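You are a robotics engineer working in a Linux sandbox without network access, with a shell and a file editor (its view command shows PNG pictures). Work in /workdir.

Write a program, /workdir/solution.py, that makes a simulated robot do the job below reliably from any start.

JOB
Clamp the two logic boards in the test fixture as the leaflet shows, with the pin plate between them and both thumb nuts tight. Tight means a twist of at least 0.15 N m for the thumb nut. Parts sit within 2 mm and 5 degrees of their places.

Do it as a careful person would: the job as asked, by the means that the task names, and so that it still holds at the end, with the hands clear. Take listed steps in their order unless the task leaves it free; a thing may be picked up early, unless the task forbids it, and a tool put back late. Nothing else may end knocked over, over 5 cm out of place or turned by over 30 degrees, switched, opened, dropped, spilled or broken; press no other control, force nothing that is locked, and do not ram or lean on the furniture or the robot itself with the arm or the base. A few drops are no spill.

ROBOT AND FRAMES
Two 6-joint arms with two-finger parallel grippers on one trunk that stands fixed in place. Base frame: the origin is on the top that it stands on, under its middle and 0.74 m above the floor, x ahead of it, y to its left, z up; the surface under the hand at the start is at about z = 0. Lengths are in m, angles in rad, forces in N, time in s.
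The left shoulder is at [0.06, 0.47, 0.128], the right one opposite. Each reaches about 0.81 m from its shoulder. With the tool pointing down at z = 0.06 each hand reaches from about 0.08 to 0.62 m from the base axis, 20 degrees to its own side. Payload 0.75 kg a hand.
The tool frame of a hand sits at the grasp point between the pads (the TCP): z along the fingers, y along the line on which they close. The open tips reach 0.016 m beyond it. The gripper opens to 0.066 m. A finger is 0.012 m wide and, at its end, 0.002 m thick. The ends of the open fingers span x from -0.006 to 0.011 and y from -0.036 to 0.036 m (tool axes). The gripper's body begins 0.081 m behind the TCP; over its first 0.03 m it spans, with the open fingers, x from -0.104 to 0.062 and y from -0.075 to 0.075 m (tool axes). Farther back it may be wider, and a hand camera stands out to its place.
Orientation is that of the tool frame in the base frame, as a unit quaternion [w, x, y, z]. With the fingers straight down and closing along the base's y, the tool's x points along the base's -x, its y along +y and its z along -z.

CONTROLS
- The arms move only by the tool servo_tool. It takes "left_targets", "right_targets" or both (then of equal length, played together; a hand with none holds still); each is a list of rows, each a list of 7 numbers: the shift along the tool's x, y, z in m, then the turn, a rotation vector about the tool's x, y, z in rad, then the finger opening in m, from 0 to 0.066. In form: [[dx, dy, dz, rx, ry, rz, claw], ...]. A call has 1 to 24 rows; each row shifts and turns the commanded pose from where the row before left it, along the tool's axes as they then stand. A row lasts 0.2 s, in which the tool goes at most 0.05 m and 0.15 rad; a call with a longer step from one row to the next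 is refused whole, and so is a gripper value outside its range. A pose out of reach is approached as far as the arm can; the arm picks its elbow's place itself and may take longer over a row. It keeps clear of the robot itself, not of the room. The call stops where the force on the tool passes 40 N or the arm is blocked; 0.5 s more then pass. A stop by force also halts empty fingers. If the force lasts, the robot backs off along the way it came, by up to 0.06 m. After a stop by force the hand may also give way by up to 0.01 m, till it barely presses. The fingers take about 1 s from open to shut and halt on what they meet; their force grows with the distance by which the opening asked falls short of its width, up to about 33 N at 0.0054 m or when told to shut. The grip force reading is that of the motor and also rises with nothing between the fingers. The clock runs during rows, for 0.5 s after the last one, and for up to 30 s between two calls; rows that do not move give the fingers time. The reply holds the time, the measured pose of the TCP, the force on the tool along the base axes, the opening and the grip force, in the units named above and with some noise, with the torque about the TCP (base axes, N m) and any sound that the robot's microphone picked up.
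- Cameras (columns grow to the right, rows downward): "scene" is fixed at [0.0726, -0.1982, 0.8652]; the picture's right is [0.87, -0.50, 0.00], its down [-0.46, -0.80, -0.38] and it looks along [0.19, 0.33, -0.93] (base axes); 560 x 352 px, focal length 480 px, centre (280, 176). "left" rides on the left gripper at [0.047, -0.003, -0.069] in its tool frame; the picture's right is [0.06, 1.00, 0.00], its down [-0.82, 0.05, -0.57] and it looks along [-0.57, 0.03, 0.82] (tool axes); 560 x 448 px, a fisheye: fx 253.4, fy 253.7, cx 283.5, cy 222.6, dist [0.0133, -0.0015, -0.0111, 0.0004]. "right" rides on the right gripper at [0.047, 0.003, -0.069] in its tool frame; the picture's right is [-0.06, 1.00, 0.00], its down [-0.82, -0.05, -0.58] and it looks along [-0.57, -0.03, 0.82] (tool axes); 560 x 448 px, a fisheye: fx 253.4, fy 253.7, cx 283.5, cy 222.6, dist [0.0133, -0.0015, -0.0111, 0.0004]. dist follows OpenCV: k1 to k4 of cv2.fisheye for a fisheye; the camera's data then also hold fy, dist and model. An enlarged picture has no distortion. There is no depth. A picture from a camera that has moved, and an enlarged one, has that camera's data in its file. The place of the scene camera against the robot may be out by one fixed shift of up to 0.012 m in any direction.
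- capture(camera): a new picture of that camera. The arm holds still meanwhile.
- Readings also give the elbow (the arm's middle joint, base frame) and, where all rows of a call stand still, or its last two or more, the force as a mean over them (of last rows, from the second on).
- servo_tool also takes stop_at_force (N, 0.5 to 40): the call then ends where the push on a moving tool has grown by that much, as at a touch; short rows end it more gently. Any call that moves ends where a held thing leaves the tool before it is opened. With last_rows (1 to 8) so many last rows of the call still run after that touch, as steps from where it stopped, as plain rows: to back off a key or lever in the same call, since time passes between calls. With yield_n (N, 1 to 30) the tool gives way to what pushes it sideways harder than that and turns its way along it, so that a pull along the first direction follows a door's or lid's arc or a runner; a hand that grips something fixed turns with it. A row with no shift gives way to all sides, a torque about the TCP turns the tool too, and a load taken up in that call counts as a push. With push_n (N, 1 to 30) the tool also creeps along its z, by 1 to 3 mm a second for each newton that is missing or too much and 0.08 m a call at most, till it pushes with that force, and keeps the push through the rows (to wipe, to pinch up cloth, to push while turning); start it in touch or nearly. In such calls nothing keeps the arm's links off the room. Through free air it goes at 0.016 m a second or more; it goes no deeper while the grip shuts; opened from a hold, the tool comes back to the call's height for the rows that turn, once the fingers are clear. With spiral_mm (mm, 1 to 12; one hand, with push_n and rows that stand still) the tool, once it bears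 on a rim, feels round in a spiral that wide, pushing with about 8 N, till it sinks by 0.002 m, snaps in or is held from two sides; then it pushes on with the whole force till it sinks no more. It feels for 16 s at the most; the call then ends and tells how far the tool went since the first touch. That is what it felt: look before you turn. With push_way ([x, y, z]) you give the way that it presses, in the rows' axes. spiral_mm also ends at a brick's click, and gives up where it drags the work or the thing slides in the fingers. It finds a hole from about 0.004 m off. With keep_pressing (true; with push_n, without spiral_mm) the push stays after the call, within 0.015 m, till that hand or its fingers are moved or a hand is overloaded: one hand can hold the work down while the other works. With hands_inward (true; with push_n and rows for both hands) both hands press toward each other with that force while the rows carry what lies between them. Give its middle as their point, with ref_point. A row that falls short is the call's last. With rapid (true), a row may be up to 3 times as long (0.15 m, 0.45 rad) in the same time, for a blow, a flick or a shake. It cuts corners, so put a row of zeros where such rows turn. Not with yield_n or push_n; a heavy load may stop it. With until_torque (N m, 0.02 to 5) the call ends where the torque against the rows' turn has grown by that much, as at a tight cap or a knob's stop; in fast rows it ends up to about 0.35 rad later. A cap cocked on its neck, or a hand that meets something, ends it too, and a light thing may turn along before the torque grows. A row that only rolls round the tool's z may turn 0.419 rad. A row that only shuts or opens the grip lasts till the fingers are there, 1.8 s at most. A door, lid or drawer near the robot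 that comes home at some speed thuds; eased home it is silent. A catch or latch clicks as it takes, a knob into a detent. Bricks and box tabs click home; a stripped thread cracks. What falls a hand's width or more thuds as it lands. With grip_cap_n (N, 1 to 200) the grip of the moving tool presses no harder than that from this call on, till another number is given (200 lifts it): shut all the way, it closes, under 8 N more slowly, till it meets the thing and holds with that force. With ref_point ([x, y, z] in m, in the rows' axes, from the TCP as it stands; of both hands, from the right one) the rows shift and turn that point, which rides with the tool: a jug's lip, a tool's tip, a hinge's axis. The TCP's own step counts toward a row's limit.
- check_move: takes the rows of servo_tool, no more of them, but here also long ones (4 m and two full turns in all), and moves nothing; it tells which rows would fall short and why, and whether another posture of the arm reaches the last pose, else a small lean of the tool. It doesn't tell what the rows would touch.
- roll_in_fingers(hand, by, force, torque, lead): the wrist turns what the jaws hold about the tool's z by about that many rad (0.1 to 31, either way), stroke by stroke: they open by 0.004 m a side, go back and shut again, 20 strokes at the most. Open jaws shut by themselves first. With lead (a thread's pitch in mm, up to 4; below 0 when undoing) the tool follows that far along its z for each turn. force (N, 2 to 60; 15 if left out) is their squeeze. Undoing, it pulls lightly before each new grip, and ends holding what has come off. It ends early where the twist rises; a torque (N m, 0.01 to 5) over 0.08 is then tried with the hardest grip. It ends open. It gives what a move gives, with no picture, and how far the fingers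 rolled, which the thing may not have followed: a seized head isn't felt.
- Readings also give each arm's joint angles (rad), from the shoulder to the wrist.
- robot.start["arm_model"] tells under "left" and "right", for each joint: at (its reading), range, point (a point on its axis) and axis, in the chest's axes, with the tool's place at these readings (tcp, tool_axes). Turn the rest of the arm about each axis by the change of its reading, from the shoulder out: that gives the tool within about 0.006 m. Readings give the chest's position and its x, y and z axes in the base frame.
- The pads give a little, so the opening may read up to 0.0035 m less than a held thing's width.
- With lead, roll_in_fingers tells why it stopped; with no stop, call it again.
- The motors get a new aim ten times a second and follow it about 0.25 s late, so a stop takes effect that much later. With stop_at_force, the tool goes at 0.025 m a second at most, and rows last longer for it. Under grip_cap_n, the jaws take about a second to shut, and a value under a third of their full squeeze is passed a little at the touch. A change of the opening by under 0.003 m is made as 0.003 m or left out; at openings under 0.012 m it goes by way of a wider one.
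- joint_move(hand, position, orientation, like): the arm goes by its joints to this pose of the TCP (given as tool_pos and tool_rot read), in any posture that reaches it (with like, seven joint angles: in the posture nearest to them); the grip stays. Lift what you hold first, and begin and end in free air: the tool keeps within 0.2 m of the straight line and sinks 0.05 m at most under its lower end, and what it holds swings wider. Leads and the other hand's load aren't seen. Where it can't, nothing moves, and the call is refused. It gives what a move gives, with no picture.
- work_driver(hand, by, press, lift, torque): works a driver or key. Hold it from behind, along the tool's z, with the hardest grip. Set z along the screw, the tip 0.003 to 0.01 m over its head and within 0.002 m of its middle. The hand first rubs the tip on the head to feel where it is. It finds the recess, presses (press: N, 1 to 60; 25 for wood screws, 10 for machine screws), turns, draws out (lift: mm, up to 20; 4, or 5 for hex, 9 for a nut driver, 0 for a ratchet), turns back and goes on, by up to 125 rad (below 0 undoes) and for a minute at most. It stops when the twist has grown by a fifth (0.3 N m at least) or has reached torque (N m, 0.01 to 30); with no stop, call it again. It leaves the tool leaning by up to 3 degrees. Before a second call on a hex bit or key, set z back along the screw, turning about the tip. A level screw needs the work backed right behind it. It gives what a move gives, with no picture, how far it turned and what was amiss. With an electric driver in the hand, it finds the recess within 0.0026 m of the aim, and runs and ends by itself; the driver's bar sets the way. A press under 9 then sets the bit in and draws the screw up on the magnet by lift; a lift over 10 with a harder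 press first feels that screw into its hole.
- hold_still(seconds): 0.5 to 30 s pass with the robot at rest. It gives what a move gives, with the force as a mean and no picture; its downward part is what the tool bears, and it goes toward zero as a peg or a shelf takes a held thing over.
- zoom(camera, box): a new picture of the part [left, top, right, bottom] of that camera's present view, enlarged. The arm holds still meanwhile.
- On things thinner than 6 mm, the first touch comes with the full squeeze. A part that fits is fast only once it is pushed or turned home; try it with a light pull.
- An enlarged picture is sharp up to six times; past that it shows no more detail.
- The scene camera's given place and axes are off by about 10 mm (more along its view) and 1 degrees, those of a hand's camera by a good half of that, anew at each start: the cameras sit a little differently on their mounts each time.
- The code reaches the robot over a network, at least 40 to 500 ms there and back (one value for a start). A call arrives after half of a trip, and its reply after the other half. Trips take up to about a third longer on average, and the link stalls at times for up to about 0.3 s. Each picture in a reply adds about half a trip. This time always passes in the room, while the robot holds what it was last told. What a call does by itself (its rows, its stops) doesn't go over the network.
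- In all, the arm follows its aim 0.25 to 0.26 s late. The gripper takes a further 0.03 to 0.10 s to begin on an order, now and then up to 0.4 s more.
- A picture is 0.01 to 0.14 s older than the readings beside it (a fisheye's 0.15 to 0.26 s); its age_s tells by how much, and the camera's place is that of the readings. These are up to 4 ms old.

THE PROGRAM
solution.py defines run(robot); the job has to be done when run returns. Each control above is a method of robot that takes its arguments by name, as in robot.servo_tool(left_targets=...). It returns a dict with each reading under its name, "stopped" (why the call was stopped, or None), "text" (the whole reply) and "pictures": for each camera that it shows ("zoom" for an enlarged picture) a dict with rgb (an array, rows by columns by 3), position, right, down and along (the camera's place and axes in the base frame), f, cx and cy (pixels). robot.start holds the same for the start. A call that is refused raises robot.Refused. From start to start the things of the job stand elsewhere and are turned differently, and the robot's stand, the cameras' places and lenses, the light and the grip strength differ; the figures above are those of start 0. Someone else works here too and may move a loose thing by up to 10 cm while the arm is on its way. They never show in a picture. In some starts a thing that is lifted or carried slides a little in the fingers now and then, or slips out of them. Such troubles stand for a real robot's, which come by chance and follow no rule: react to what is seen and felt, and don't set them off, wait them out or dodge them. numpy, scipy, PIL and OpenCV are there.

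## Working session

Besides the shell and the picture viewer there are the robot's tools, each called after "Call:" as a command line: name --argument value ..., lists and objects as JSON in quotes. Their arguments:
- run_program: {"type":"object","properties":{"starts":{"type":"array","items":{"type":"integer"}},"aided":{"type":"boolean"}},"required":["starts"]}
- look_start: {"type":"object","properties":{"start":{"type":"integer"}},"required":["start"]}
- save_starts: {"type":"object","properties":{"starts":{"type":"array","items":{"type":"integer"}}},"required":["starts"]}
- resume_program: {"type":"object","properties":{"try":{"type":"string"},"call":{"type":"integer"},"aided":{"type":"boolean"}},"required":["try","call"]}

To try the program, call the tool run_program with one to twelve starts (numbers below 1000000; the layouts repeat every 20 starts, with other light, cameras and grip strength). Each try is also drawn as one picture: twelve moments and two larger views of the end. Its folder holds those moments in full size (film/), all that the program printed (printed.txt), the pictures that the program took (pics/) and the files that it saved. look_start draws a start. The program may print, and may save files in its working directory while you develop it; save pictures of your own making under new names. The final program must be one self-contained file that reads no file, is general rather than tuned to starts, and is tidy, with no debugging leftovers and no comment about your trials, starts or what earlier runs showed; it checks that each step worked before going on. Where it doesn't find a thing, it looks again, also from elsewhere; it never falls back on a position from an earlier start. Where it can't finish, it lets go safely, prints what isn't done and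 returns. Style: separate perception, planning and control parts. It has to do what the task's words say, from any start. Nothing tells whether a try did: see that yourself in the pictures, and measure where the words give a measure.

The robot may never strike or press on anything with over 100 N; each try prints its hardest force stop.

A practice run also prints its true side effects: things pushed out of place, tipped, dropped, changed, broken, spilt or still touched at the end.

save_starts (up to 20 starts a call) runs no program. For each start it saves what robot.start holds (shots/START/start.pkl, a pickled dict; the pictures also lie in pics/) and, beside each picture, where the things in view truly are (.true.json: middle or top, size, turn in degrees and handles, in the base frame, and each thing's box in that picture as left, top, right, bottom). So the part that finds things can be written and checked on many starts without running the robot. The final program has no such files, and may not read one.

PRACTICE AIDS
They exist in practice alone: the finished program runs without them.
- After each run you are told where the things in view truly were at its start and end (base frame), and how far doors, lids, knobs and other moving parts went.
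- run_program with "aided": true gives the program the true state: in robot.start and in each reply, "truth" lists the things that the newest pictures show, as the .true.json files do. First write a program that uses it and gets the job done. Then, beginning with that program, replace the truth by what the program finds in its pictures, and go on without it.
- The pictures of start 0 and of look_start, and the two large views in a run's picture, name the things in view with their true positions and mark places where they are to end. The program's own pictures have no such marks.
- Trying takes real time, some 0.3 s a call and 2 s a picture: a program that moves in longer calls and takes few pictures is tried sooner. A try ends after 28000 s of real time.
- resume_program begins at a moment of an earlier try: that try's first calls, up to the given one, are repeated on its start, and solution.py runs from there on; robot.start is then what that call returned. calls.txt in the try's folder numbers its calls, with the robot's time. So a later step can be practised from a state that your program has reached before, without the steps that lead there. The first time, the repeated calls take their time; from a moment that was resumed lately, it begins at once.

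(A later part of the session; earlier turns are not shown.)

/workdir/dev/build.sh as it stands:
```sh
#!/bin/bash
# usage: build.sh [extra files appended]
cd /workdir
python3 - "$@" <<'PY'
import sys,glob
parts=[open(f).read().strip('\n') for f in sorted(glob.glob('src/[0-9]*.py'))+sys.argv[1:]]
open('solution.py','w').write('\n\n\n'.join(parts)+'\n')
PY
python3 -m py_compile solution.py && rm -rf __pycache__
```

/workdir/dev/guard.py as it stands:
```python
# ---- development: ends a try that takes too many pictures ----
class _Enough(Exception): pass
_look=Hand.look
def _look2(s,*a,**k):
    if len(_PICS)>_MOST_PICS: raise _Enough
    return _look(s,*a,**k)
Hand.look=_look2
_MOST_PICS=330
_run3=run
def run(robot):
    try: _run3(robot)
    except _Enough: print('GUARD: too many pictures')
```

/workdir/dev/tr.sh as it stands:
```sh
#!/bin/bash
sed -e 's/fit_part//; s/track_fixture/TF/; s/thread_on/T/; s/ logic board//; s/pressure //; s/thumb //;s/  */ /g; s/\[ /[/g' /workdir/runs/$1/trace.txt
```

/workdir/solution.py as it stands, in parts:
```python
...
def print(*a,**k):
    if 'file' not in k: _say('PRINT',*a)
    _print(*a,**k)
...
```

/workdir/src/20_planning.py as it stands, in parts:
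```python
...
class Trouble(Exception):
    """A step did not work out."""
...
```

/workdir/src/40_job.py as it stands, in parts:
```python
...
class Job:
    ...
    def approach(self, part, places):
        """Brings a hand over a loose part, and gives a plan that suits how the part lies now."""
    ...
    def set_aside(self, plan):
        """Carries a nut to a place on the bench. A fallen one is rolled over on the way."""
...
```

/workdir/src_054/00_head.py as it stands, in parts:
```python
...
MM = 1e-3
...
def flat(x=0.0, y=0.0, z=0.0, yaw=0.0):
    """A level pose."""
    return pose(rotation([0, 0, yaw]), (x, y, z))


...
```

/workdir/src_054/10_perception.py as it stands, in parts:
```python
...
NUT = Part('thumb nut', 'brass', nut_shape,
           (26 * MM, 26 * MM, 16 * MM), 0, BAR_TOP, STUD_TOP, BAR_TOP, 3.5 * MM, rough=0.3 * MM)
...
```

```bash
cd /workdir; cat > dev/far.py <<'E'
# ---- development: first puts a nut far out ----
_DONE=[]
_mount_nut=Job.mount_nut
_detours=detours
def _mount_nut2(s):
    global HANDOVER,detours
    k=int(abs(s.hands[0].robot.start['left_tool_pos'][0])*1e4)%2
    far=s.hands[0].fixture[0,3]>.28
    if _DONE or len(s.to_do)!=(1 if k or not far else 2): return _mount_nut(s)
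    keep=HANDOVER
    taken=[t.frame[0,3] for t in s.bench.placed if t.part is NUT]
    HANDOVER=flat((18 if far else np.sign(taken[0])*120)*MM,(131 if far else 75)*MM)
    detours=lambda *a:list(_detours(*a))[24:]
    try:
        plan=s.approach(NUT,[]);s.set_aside(plan)
    finally: HANDOVER=keep;detours=_detours
    _DONE.append(1);s.tried=[]
    raise Trouble(f'INJECTED far {plan.goal[:2,3]}')
Job.mount_nut=_mount_nut2
E
dev/build.sh dev/debug.py dev/far.py dev/guard.py
```

```text
(no output)
```

Call:
run_program --starts '[14,34,54,15]'

```text
start 14: the program ran to its end; ended at 1109 s after 711 calls; force stops 0; side effects: none; picture: runs/056_start14/film.png
truly, at the start (base frame, m): green logic board middle [0.285, 0.175, 0.016], turned -104.0 degrees; pin plate middle [0.272, -0.12, 0.017], turned -69.0 degrees; blue logic board middle [0.372, -0.125, 0.016], turned -12.0 degrees; pressure bar middle [0.37, 0.195, 0.018], turned -81.0 degrees; thumb nut middle [0.388, 0.051, 0.014], turned 22.0 degrees; thumb nut middle [0.4, -0.01, 0.014], turned 90.0 degrees; test fixture middle [0.305, 0.025, 0.035], turned -90.0 degrees; grey job board middle [0.33, 0.025, 0.007], turned -90.0 degrees; test fixture leaflet middle [0.6, -0.025, 0.133], turned -87.0 degrees; pencil middle [0.653, -0.369, 0.089], turned -29.0 degrees; pen middle [0.656, -0.4, 0.075], turned 29.0 degrees
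truly, at the end (base frame, m): pin plate middle [0.303, 0.024, 0.041], turned -91.0 degrees; blue logic board middle [0.303, 0.024, 0.045], turned -91.0 degrees; pressure bar middle [0.303, 0.024, 0.051], turned -91.0 degrees; thumb nut middle [0.305, 0.076, 0.063], turned 145.0 degrees; thumb nut middle [0.302, -0.028, 0.063], turned -175.0 degrees; pencil middle [0.653, -0.369, 0.089], turned -29.0 degrees; pen middle [0.656, -0.4, 0.075], turned 29.0 degrees; test fixture middle [0.304, 0.024, 0.035], turned -91.0 degrees; grey job board middle [0.33, 0.025, 0.007], turned -90.0 degrees; pen middle [0.679, -0.413, 0.075], turned 91.0 degrees; marker pen middle [0.683, -0.368, 0.072], turned 17.0 degrees; pen pot middle [0.681, -0.385, 0.049], turned -90.0 degrees; pen middle [0.705, -0.371, 0.075], turned -152.0 degrees; pencil middle [0.708, -0.4, 0.089], turned 150.0 degrees; duct tape middle [0.65, -0.51, 0.024], turned -90.0 degrees; tissue box middle [0.65, 0.555, 0.085], turned -82.0 degrees
green logic board: the left arm stopped in row 7 (left hand): the held thing left the tool; the commanded pose is now the measured one
pin plate: something is in the way
thumb nut: the left arm stopped in row 6 (left hand): the held thing left the tool; the commanded pose is now the measured one
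thumb nut: INJECTED far [0.  0.1]
thumb nut: it had to be passed to the other hand
Done: the boards are clamped and both thumb nuts are tight.

start 34: the program ran to its end; ended at 804 s after 617 calls; force stops 0; side effects: none; picture: runs/056_start34/film.png
truly, at the start (base frame, m): green logic board middle [0.285, 0.175, 0.016], turned -104.0 degrees; pin plate middle [0.272, -0.12, 0.017], turned -69.0 degrees; blue logic board middle [0.372, -0.125, 0.016], turned -12.0 degrees; pressure bar middle [0.37, 0.195, 0.018], turned -81.0 degrees; thumb nut middle [0.388, 0.051, 0.014], turned 22.0 degrees; thumb nut middle [0.4, -0.01, 0.014], turned 90.0 degrees; test fixture middle [0.305, 0.025, 0.035], turned -90.0 degrees; grey job board middle [0.33, 0.025, 0.007], turned -90.0 degrees; test fixture leaflet middle [0.6, -0.025, 0.133], turned -87.0 degrees; pencil middle [0.653, -0.369, 0.089], turned -29.0 degrees
truly, at the end (base frame, m): green logic board middle [0.304, 0.024, 0.036], turned -91.0 degrees; pin plate middle [0.304, 0.024, 0.041], turned -91.0 degrees; blue logic board middle [0.304, 0.024, 0.045], turned -91.0 degrees; pressure bar middle [0.303, 0.025, 0.051], turned -91.0 degrees; thumb nut middle [0.304, 0.077, 0.063], turned 155.0 degrees; thumb nut middle [0.303, -0.027, 0.063], turned 97.0 degrees; pencil middle [0.653, -0.369, 0.089], turned -29.0 degrees; pen middle [0.656, -0.4, 0.075], turned 29.0 degrees; test fixture middle [0.304, 0.025, 0.035], turned -91.0 degrees; grey job board middle [0.33, 0.025, 0.007], turned -90.0 degrees; pen middle [0.68, -0.412, 0.075], turned 91.0 degrees; marker pen middle [0.683, -0.368, 0.072], turned 17.0 degrees; pen pot middle [0.681, -0.384, 0.049], turned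 -90.0 degrees; pen middle [0.705, -0.371, 0.075], turned -152.0 degrees; pencil middle [0.708, -0.4, 0.089], turned 150.0 degrees; duct tape middle [0.65, -0.51, 0.024], turned -90.0 degrees
thumb nut: INJECTED far [0.  0.1]
thumb nut: it had to be passed to the other hand
Done: the boards are clamped and both thumb nuts are tight.

start 54: the program ran to its end; ended at 837 s after 602 calls; force stops 0; side effects: none; picture: runs/056_start54/film.png
truly, at the start (base frame, m): green logic board middle [0.285, 0.175, 0.016], turned -104.0 degrees; pin plate middle [0.272, -0.12, 0.017], turned -69.0 degrees; blue logic board middle [0.372, -0.125, 0.016], turned -12.0 degrees; pressure bar middle [0.37, 0.195, 0.018], turned -81.0 degrees; thumb nut middle [0.388, 0.051, 0.014], turned 22.0 degrees; thumb nut middle [0.4, -0.01, 0.014], turned 90.0 degrees; test fixture middle [0.305, 0.025, 0.035], turned -90.0 degrees; grey job board middle [0.33, 0.025, 0.007], turned -90.0 degrees; test fixture leaflet middle [0.6, -0.025, 0.133], turned -87.0 degrees; pencil middle [0.653, -0.369, 0.089], turned -29.0 degrees
truly, at the end (base frame, m): green logic board middle [0.304, 0.026, 0.036], turned -90.0 degrees; pin plate middle [0.304, 0.025, 0.041], turned -90.0 degrees; blue logic board middle [0.304, 0.025, 0.045], turned -90.0 degrees; pressure bar middle [0.304, 0.026, 0.051], turned -90.0 degrees; thumb nut middle [0.304, 0.077, 0.063], turned -124.0 degrees; thumb nut middle [0.304, -0.027, 0.063], turned -146.0 degrees; pencil middle [0.653, -0.369, 0.089], turned -29.0 degrees; pen middle [0.656, -0.4, 0.075], turned 29.0 degrees; test fixture middle [0.304, 0.025, 0.035], turned -90.0 degrees; pen middle [0.68, -0.412, 0.075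], turned 91.0 degrees; marker pen middle [0.683, -0.368, 0.072], turned 17.0 degrees; grey job board middle [0.33, 0.025, 0.007], turned -90.0 degrees; pen pot middle [0.681, -0.384, 0.049], turned -90.0 degrees; pen middle [0.705, -0.371, 0.075], turned -152.0 degrees; pencil middle [0.708, -0.4, 0.089], turned 150.0 degrees; duct tape middle [0.65, -0.51, 0.024], turned -90.0 degrees
thumb nut: INJECTED far [0.  0.1]
thumb nut: it had to be passed to the other hand
Done: the boards are clamped and both thumb nuts are tight.

start 15: the program ran to its end; ended at 837 s after 655 calls; force stops 0; side effects: none; picture: runs/056_start15/film.png
truly, at the start (base frame, m): green logic board middle [0.185, 0.225, 0.016], turned -104.0 degrees; pin plate middle [0.172, -0.07, 0.017], turned -69.0 degrees; blue logic board middle [0.272, -0.075, 0.016], turned -12.0 degrees; pressure bar middle [0.27, 0.245, 0.018], turned -81.0 degrees; thumb nut middle [0.3, 0.11, 0.014], turned 90.0 degrees; thumb nut middle [0.286, 0.017, 0.014], turned -123.0 degrees; test fixture middle [0.205, 0.075, 0.035], turned -90.0 degrees; grey job board middle [0.23, 0.075, 0.007], turned -90.0 degrees; test fixture leaflet middle [0.492, 0.048, 0.133], turned -96.0 degrees; pencil middle [0.553, -0.319, 0.089], turned -29.0 degrees
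truly, at the end (base frame, m): pin plate middle [0.204, 0.075, 0.041], turned -91.0 degrees; blue logic board middle [0.204, 0.075, 0.045], turned -91.0 degrees; pressure bar middle [0.204, 0.075, 0.051], turned -91.0 degrees; thumb nut middle [0.205, 0.127, 0.063], turned -55.0 degrees; thumb nut middle [0.203, 0.023, 0.063], turned 38.0 degrees; pencil middle [0.553, -0.319, 0.089], turned -29.0 degrees; pen middle [0.556, -0.35, 0.075], turned 29.0 degrees; pen middle [0.579, -0.363, 0.075], turned 91.0 degrees; marker pen middle [0.583, -0.318, 0.072], turned 17.0 degrees; pencil middle [0.608, -0.35, 0.089], turned 150.0 degrees; pen middle [0.605, -0.321, 0.075], turned -152.0 degrees; pen pot middle [0.581, -0.335, 0.049], turned -90.0 degrees; duct tape middle [0.55, -0.46, 0.024], turned -90.0 degrees; test fixture leaflet middle [0.492, 0.048, 0.133], turned -96.0 degrees; test fixture middle [0.204, 0.075, 0.035], turned -91.0 degrees; grey job board middle [0.23, 0.075, 0.007], turned -90.0 degrees
thumb nut: the left arm stopped in row 12 (left hand): the held thing left the tool; the commanded pose is now the measured one
thumb nut: the left arm stopped in row 7 (left hand): the held thing left the tool; the commanded pose is now the measured one
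thumb nut: INJECTED far [-0.1  0.1]
thumb nut: it sits badly in the fingers
Done: the boards are clamped and both thumb nuts are tight.
```

```bash
cd /workdir; n=$(grep -n "in the way" runs/056_start14/trace.txt | head -1 | cut -d: -f1); dev/tr.sh 056_start14 | sed -n "$((n-9)),$((n+22))p" | cut -c1-165; n=$(grep -n "sits badly" runs/056_start15/trace.txt | head -1 | cut -d: -f1); dev/tr.sh 056_start15 | sed -n "$((n-7)),$((n+1))p" | cut -c1-165
```

```text
 == pin plate in fixture [1.1 -0.3 59.8] tilt [-0.4 0.3] yaw 0.1 | fixture [303.7 25.6 8.1] -89.0 lean [-0.8 -0.3 -0. ] | in hand [4.8 -0.1 12.3]
[111] r T/reach/settle step [0.2 1. -9.4] miss [-1.4 1.4 4.3] F [1.5 2.6 0.9] p 0.0 w 37.0
[112] r T/reach/settle step [1.4 -1.4 -4.3] miss [-1.7 1. -2. ] F [-0.3 0.6 0.8] p -0.1 w 37.0
[113] r T/reach/settle step [1.7 -1. 2. ] miss [-1.5 0.4 -2.7] F [2. 3.8 -0.1] p -1.0 w 37.0
[114] r T/reach/settle step [1.5 -0.4 2.7] miss [-1.5 0.1 -2.4] F [-0.2 -0.1 -1.6] p -2.5 w 37.0
[115] r T/reach/settle step [1.5 -0.1 2.4] miss [0.2 -0. -2.4] F [2.9 5. -1. ] p -1.9 w 37.0
[116] r T/reach/settle step [-0.2 0. 2.4] miss [-0.1 -0.5 -2. ] F [2.5 6.6 -0.2] p -1.1 w 37.0
[117] r T/reach/settle step [0.1 0.5 2. ] miss [0.2 0.1 2.3] F [-0.9 -0.4 -2. ] p -2.9 w 37.0
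[118] r T/reach/settle step [-0.2 -0.1 -2.3] miss [-0.4 -1.5 -4.2] F [1.6 2.3 7.9] p 7.0 w 37.0
PRINT pin plate: something is in the way
[119] r let_go/put_down/travel/rise step [0. 0. 36.6] miss [-0.1 0.5 2.2] F [-0.2 0.1 -1.8] p -2.7 w 37.0
[120] r let_go/put_down/travel step [-33.2 -142.9 -2.2] miss [-1.5 -1.6 -1.3] F [1.6 2.9 -0.3] p -1.2 w 37.0
[121] r let_go/put_down/travel step [1.5 1.6 -65.5] miss [1.1 -0.5 1.8] F [-0.4 0.9 1.2] p 0.0 w 37.0
[122] r let_go/put_down/lower step [-1.1 0.5 -3. ] miss [0.5 -0.7 -0.7] F [0.8 1. 0.8] p -0.4 w 37.0
[123] r let_go/put_down/lower step [-0.5 0.7 -2.3] miss [1.5 1.2 1.3] F [0.5 0. 1. ] p -0.2 w 37.0
[124] r let_go/put_down/lower step [-1.5 -1.2 -4.3] miss [0.1 -0.4 -0.9] F [0.3 -0.6 1.9] p 0.7 w 37.0
[125] r opening (0.047,) -> 46.9 g 0.1 F [-0.6 0.4 -0.4]
[126] r run/run/let_go/rise step [0. 0. 75.] miss [-0.4 -2.1 -1. ] F [-0.5 0.4 -0.9] p -2.1 w 46.9
[127] r approach/travel step [0.8 1.8 1. ] miss [-0.7 -1.5 -0.9] F [-0.6 -2. -0.2] p -1.4 w 65.7
 #49 pic46@128 approach/identify/find_part: pin plate [0.3 0.4 -0.7 0.2 0.1 0. ] n=186 share=0.99
 #50 pic46@128 approach/identify/find_part: pin plate [0. -0. -0. 0. 0.1 -0. ] n=113 share=0.60
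[129] r take/pick_up/reach/settle step [0.9 0.7 -54.7] miss [0.2 1.3 0.1] F [0.5 0.5 1.7] p 0.0 w 49.8
 #51 pic47@130 take/pick_up/follow: pin plate [-0.2 0.2 0.1 -0.1 0. 0.1] n=188 share=1.00
 -- pin plate in fixture [143.5 -34.1 8.1] tilt [0.2 -0.1] | in hand [4.8 0.6 31.4]
[131] r take/pick_up/straddle/lower step [-0.1 -1.1 -3.8] miss [-1.2 -0.2 -0.3] F [0.2 0.3 0.8] p -0.9 w 49.8
[132] r take/pick_up/straddle/lower step [1.2 0.2 -3.4] miss [0.3 1.9 0.9] F [-0.8 -1.1 0.5] p -1.2 w 49.8
[133] r take/pick_up/straddle/lower step [-0.3 -1.9 -4.7] miss [-0.1 0.9 -0.1] F [0.1 0.2 1.5] p -0.2 w 49.8
[134] r take/pick_up/straddle/settle step [0.1 -0.9 -2.9] miss [0.1 0.2 -0.3] F [0.6 0.2 0.6] p -1.1 w 49.8
[135] r take/pick_up/straddle/lower step [-0.1 -0.1 -5.2] miss [-0.1 0.2 1.3] F [-0.4 0. 0.1] p -1.6 w 49.8
[136] r opening (0,) -> 37.0 g 32.8 F [-0.7 -0.5 0.2]
[137] r take/pick_up/lift step [0. 0. 15.] miss [-0.5 -1.2 -0.6] F [-0.6 0. -2.2] p -3.9 w 37.0
 #52 pic48@138 take/follow: pin plate [0.5 0.1 -0.3 -0.1 -0.2 -0.1] n=165 share=0.99
[461] l take/pick_up/straddle/settle step [-0.2 2.2 -2.4] miss [0.4 -2.3 2.1] F [-2.3 0.3 8.3] p 8.2 w 37.4
[462] l opening (0.029,) -> 28.7 g 0.7 F [0.4 1.3 1.9]
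[463] l take/pick_up/straddle/lower step [-0.9 2.6 -1.6] miss [0.9 -2.5 1.5] F [1. -1.3 7.2] p 7.1 w 28.6
[464] l opening (0,) -> 24.0 g 33.5 F [-0.3 -0.2 1.7]
[465] l take/pick_up/lift step [0. 0. 15.] miss [-0.2 0.4 -3.4] F [0.2 -0.1 -3.3] p -3.4 w 24.0
 #121 pic118@466 take/follow: nut [0.9 0.8 1.5 -7. 2.5 0. ] n=114 share=0.98
 -- nut in fixture [-121.9 70.9 18.3] tilt [35. -15.3] | in hand [5.2 -0.5 11.7]
PRINT nut: it sits badly in the fingers
[467] l let_go/put_down/travel/rise step [0. 0. 67.4] miss [-0.7 0.3 -2.6] F [0.5 -0.5 -2. ] p -2.1 w 24.0
```

```bash
cd /workdir; dev/build.sh; wc -l solution.py; awk 'length>120' solution.py; grep -n -i "trial\|start [0-9]\|debug\|open(\|pickle\|earlier run\|TODO" solution.py; python - <<'E'
import ast,re,collections
s=open('/workdir/solution.py').read();t=ast.parse(s)
names=[n.name for n in ast.walk(t) if isinstance(n,(ast.FunctionDef,ast.ClassDef))]+[x.id for n in t.body if isinstance(n,ast.Assign) for y in n.targets for x in ast.walk(y) if isinstance(x,ast.Name)]
c=collections.Counter(re.findall(r'\w+',s));print('unused:',[n for n in names if c[n]<2])
E
sed -n '/^def choose_plan/,/^def release_pose/p;/^# Detours/,/^# Control/p' solution.py; sed -n '/    def mount_nut/,/    def regrip/p' solution.py
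```

```text
1884 solution.py
554:    for trial, tilt in enumerate([(0, 0), (0, 0), (22, 0), (-22, 0), (0, 22), (0, -22)]):
557:            if trial:
559:            fit = fit_shape(view, part.shape, frame, (5 if trial else 2.5) * MM, rough=part.rough)
unused: []
def choose_plan(hands, choices, places, things, failed):
    """The easiest way to bring one of these things to one of these places. One that is there goes first."""
    best, least = None, np.inf
    for hand, thing in product(hands, choices):
        part, others = thing.part, [other for other in things if other is not thing]
        start = gripped_as(part, thing.frame)
        ways = [] if part.fallen else list(ways_to_place(hand, part, places))
        for grip, goal, cost in ways + list(detours(hand, thing, others)):
            plan = Plan(hand, thing, grip, goal)
            cost += 0.15 * plan.swing() + 0.06 * sum(map(plan.repeats, failed)) ** 2
            if not is_threaded(part, plan.from_goal(thing.frame)):
                cost += 10 + crowding(start @ grip, clear_opening(part), hand.fixture, others)
            if cost < least:
                tools = [start @ grip, hand.fixture @ raised(goal, part.seat) @ grip]
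                tools += [raised(tool, hand.ground + TRAVEL_HEIGHT - tool[2, 3]) for tool in tools]
                cost += strain(hand, tools) if np.isfinite(strain(hand, [plan.lookout()])) else np.inf
            if cost < least:
                best, least = plan, cost
    if best is None:
        raise Trouble(f'neither hand can bring the {choices[0].part.name} to its place')
    return best


def release_pose(plan, held, place):
# Detours for a nut: rolling it back onto its collar, or passing it to the other hand
# --------------------------------------------------------------------------------------

HANDOVER = flat(y=-75 * MM)     # a place that both hands reach, in the fixture's frame
GRIP_PITCH, RELEASE_PITCH = 30 * DEG, -45 * DEG     # as far as the gripper's body lets it lean over the bench
FIXTURE_TOPS = np.vstack([rectangle(-66, 66, 40, 20, 5), rectangle(-65, 65, 19, 50, 5)]
                         + [circle(x, 0, 66, 13) for x in (-STUD_X, STUD_X)])[:, 0] * MM


def cramping(tool, fixture):
    """How far a leaning gripper, open round a nut, reaches into the room of the fixture, the leaflet or the trunk."""
    x, y, z = transform(inverse(tool) @ fixture, FIXTURE_TOPS).T
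    behind = TIP_REACH - z
    front, back, side = (np.interp(behind / MM, (0, 86, 90), sizes) * MM
                         for sizes in ((10, 30, 70), (2, 40, 112), (22, 70, 83)))
    into_fixture = np.min([front - x, back + x, side - np.abs(y), behind], 0).max()
    into_leaflet = ((transform(tool, GRIPPER_BODY) - fixture[:3, 3]) @ (1, 0, -0.5)).max() - WORK_DEPTH
    return max(into_fixture, into_leaflet, into_trunk(tool))


def clearing(hand, things):
    """A free place beside the fixture, in its frame, at which the gripper can lean both ways."""
    def cost(place):
        frame = hand.fixture @ place
        tools = [frame @ grip_pose(NUT_ON_EDGE, 0, pitch) for pitch in (GRIP_PITCH, RELEASE_PITCH)]
        lacks = [shortfall(frame, [0], [0], 35 * MM, hand.fixture, things)]
        lacks += [cramping(tool, hand.fixture) for tool in tools]
        return sum(lacks) / (10 * MM) + strain(hand, tools + [raised(tool, TRAVEL_HEIGHT) for tool in tools])

    side = np.sign(transform(inverse(hand.fixture), hand.chain.shoulder)[0])
    places = product((150, 170, 190), range(-30, 71, 20), range(0, 360, 45))
    return min((flat(side * x * MM, y * MM, 0, yaw * DEG) for x, y, yaw in places), key=cost)


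def detours(hand, thing, things):
    """Like ways_to_place, but dearer. A leaning gripper reaches farther, and rolls a nut by leaning the other way."""
    part, yaws = thing.part, [np.pi] if thing.part.turns else np.arange(0, 360, 30) * DEG
    if part is NUT:
        goal = HANDOVER @ flat(yaw=yaw_of(thing.frame) - yaw_of(hand.fixture))
        for lean, yaw in product(np.array([0, 12, 24]) * DEG, yaws):
            yield grip_pose(part, yaw, -lean), goal, 20 + 3 * lean
    elif part.fallen:
        place = clearing(hand, things)
        for less, yaw in product(np.array([0, 10, 20, 30, 50, 65]) * DEG, yaws):
            grip = grip_pose(part, yaw, GRIP_PITCH - less)
            goal = place @ grip_pose(part, 0, RELEASE_PITCH) @ inverse(grip)
            goal[:3, 3] += middle_of(NUT, place) - middle_of(part, goal)
            yield grip, goal, 20 + 3 * less + cramping(gripped_as(part, thing.frame) @ grip, hand.fixture) / MM


# ======================================================================================
# Control: one arm with its gripper and its camera
    def mount_nut(self):
        """Starts a nut on a free stud, or goes on with one that is started, and screws it tight."""
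        studs = [flat(x=side * STUD_X * MM) for side in (-1, 1)]
        free = [stud for stud in studs if not any(apart(stud, thing.frame) < 10 * MM for thing in self.bench.placed)]
        plan = self.approach(NUT, free)
        hand, nut = plan.hand, plan.thing
        if plan.is_detour():
            self.set_aside(plan)
            raise Trouble('it had fallen over' if nut.part.fallen else 'it had to be passed to the other hand')
        if is_threaded(NUT, plan.from_goal(nut.frame)):
            nut.frame = self.bench.sight(hand, NUT, nut.frame)
            self.regrip(hand, nut)
        else:
            self.take(plan)
            nut.frame = self.thread_on(plan, THREAD_START)
            self.bench.loose.append(nut)
        self.tighten(hand, nut, self.run_down(hand, nut))
        self.bench.loose.remove(nut)
        self.bench.placed.append(Thing(NUT, raised(plan.goal, NUT.seat)))
        self.draw_back(hand, NUT)

    def set_aside(self, plan):
        """Carries a nut to a place on the bench. A fallen one is rolled over on the way."""
        self.pick_up(plan)
        hand, goal = plan.hand, plan.hand.fixture @ plan.goal
        hand.travel(goal @ plan.grip @ flat(z=-18 * MM))
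        hand.lower(goal @ plan.grip)
        self.held = None
        self.draw_back(hand, NUT)
        self.bench.loose.append(Thing(NUT, flat(*middle_of(plan.thing.part, goal)[:2], hand.ground)))

    def regrip(self, hand, nut):
```

```bash
cd /workdir && grep -n "trial" src/*.py solution.py | head -20; cat dev/build.sh; wc -l solution.py
```

```text
src/10_perception.py:465:    for trial, tilt in enumerate([(0, 0), (0, 0), (22, 0), (-22, 0), (0, 22), (0, -22)]):
src/10_perception.py:468:            if trial:
src/10_perception.py:470:            fit = fit_shape(view, part.shape, frame, (5 if trial else 2.5) * MM, rough=part.rough)
solution.py:554:    for trial, tilt in enumerate([(0, 0), (0, 0), (22, 0), (-22, 0), (0, 22), (0, -22)]):
solution.py:557:            if trial:
solution.py:559:            fit = fit_shape(view, part.shape, frame, (5 if trial else 2.5) * MM, rough=part.rough)
#!/bin/bash
# usage: build.sh [extra files appended]
cd /workdir
python3 - "$@" <<'PY'
import sys,glob
parts=[open(f).read().strip('\n') for f in sorted(glob.glob('src/[0-9]*.py'))+sys.argv[1:]]
open('solution.py','w').write('\n\n\n'.join(parts)+'\n')
PY
python3 -m py_compile solution.py && rm -rf __pycache__
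1884 solution.py
```

```bash
cd /workdir && sed -n 455,480p src/10_perception.py && sed -i '465,470s/\btrial\b/attempt/g' src/10_perception.py && sed -n 463,472p src/10_perception.py && dev/build.sh && awk 'length>120' solution.py | wc -l && cp solution.py solution_057.py && cp -r src src_057 && grep -n "open(\|pickle\|truth\|imwrite" solution.py
```

```text
    found = []
    for _, frame in sorted(patches, key=lambda patch: patch[0]):
        if all(apart(frame, other) > width / 2 for other in found):
            found.append(frame)
    return found


def fit_part(view, part, guesses):
    """The best fit from these guesses, each tried as it is, then shifted, then also tilted."""
    best, steps = None, np.arange(-10, 10.1)
    for trial, tilt in enumerate([(0, 0), (0, 0), (22, 0), (-22, 0), (0, 22), (0, -22)]):
        for guess in guesses:
            frame = tilted(guess, tilt, part.size[2])
            if trial:
                frame = best_shift(view, frame, part.shape(inverse(frame)[:3, 3] / MM), steps, steps, (0, -4, 4))
            fit = fit_shape(view, part.shape, frame, (5 if trial else 2.5) * MM, rough=part.rough)
            best = fit if fit.beats(best) else best
        if best.holds() and best.share > 0.8:
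            break
    if part is NUT_ON_EDGE:     # it looks the same however far it has rolled
        _, y, z = guesses[0][:3, 2] @ best.frame[:3, :3]
        best.frame = tilted(best.frame, (np.arctan2(-y, z) / DEG, 0), part.size[2] / 2)
    return best


def find_part(view, part, guess):
    """The best fit from these guesses, each tried as it is, then shifted, then also tilted."""
    best, steps = None, np.arange(-10, 10.1)
    for attempt, tilt in enumerate([(0, 0), (0, 0), (22, 0), (-22, 0), (0, 22), (0, -22)]):
        for guess in guesses:
            frame = tilted(guess, tilt, part.size[2])
            if attempt:
                frame = best_shift(view, frame, part.shape(inverse(frame)[:3, 3] / MM), steps, steps, (0, -4, 4))
            fit = fit_shape(view, part.shape, frame, (5 if attempt else 2.5) * MM, rough=part.rough)
            best = fit if fit.beats(best) else best
        if best.holds() and best.share > 0.8:
0
```

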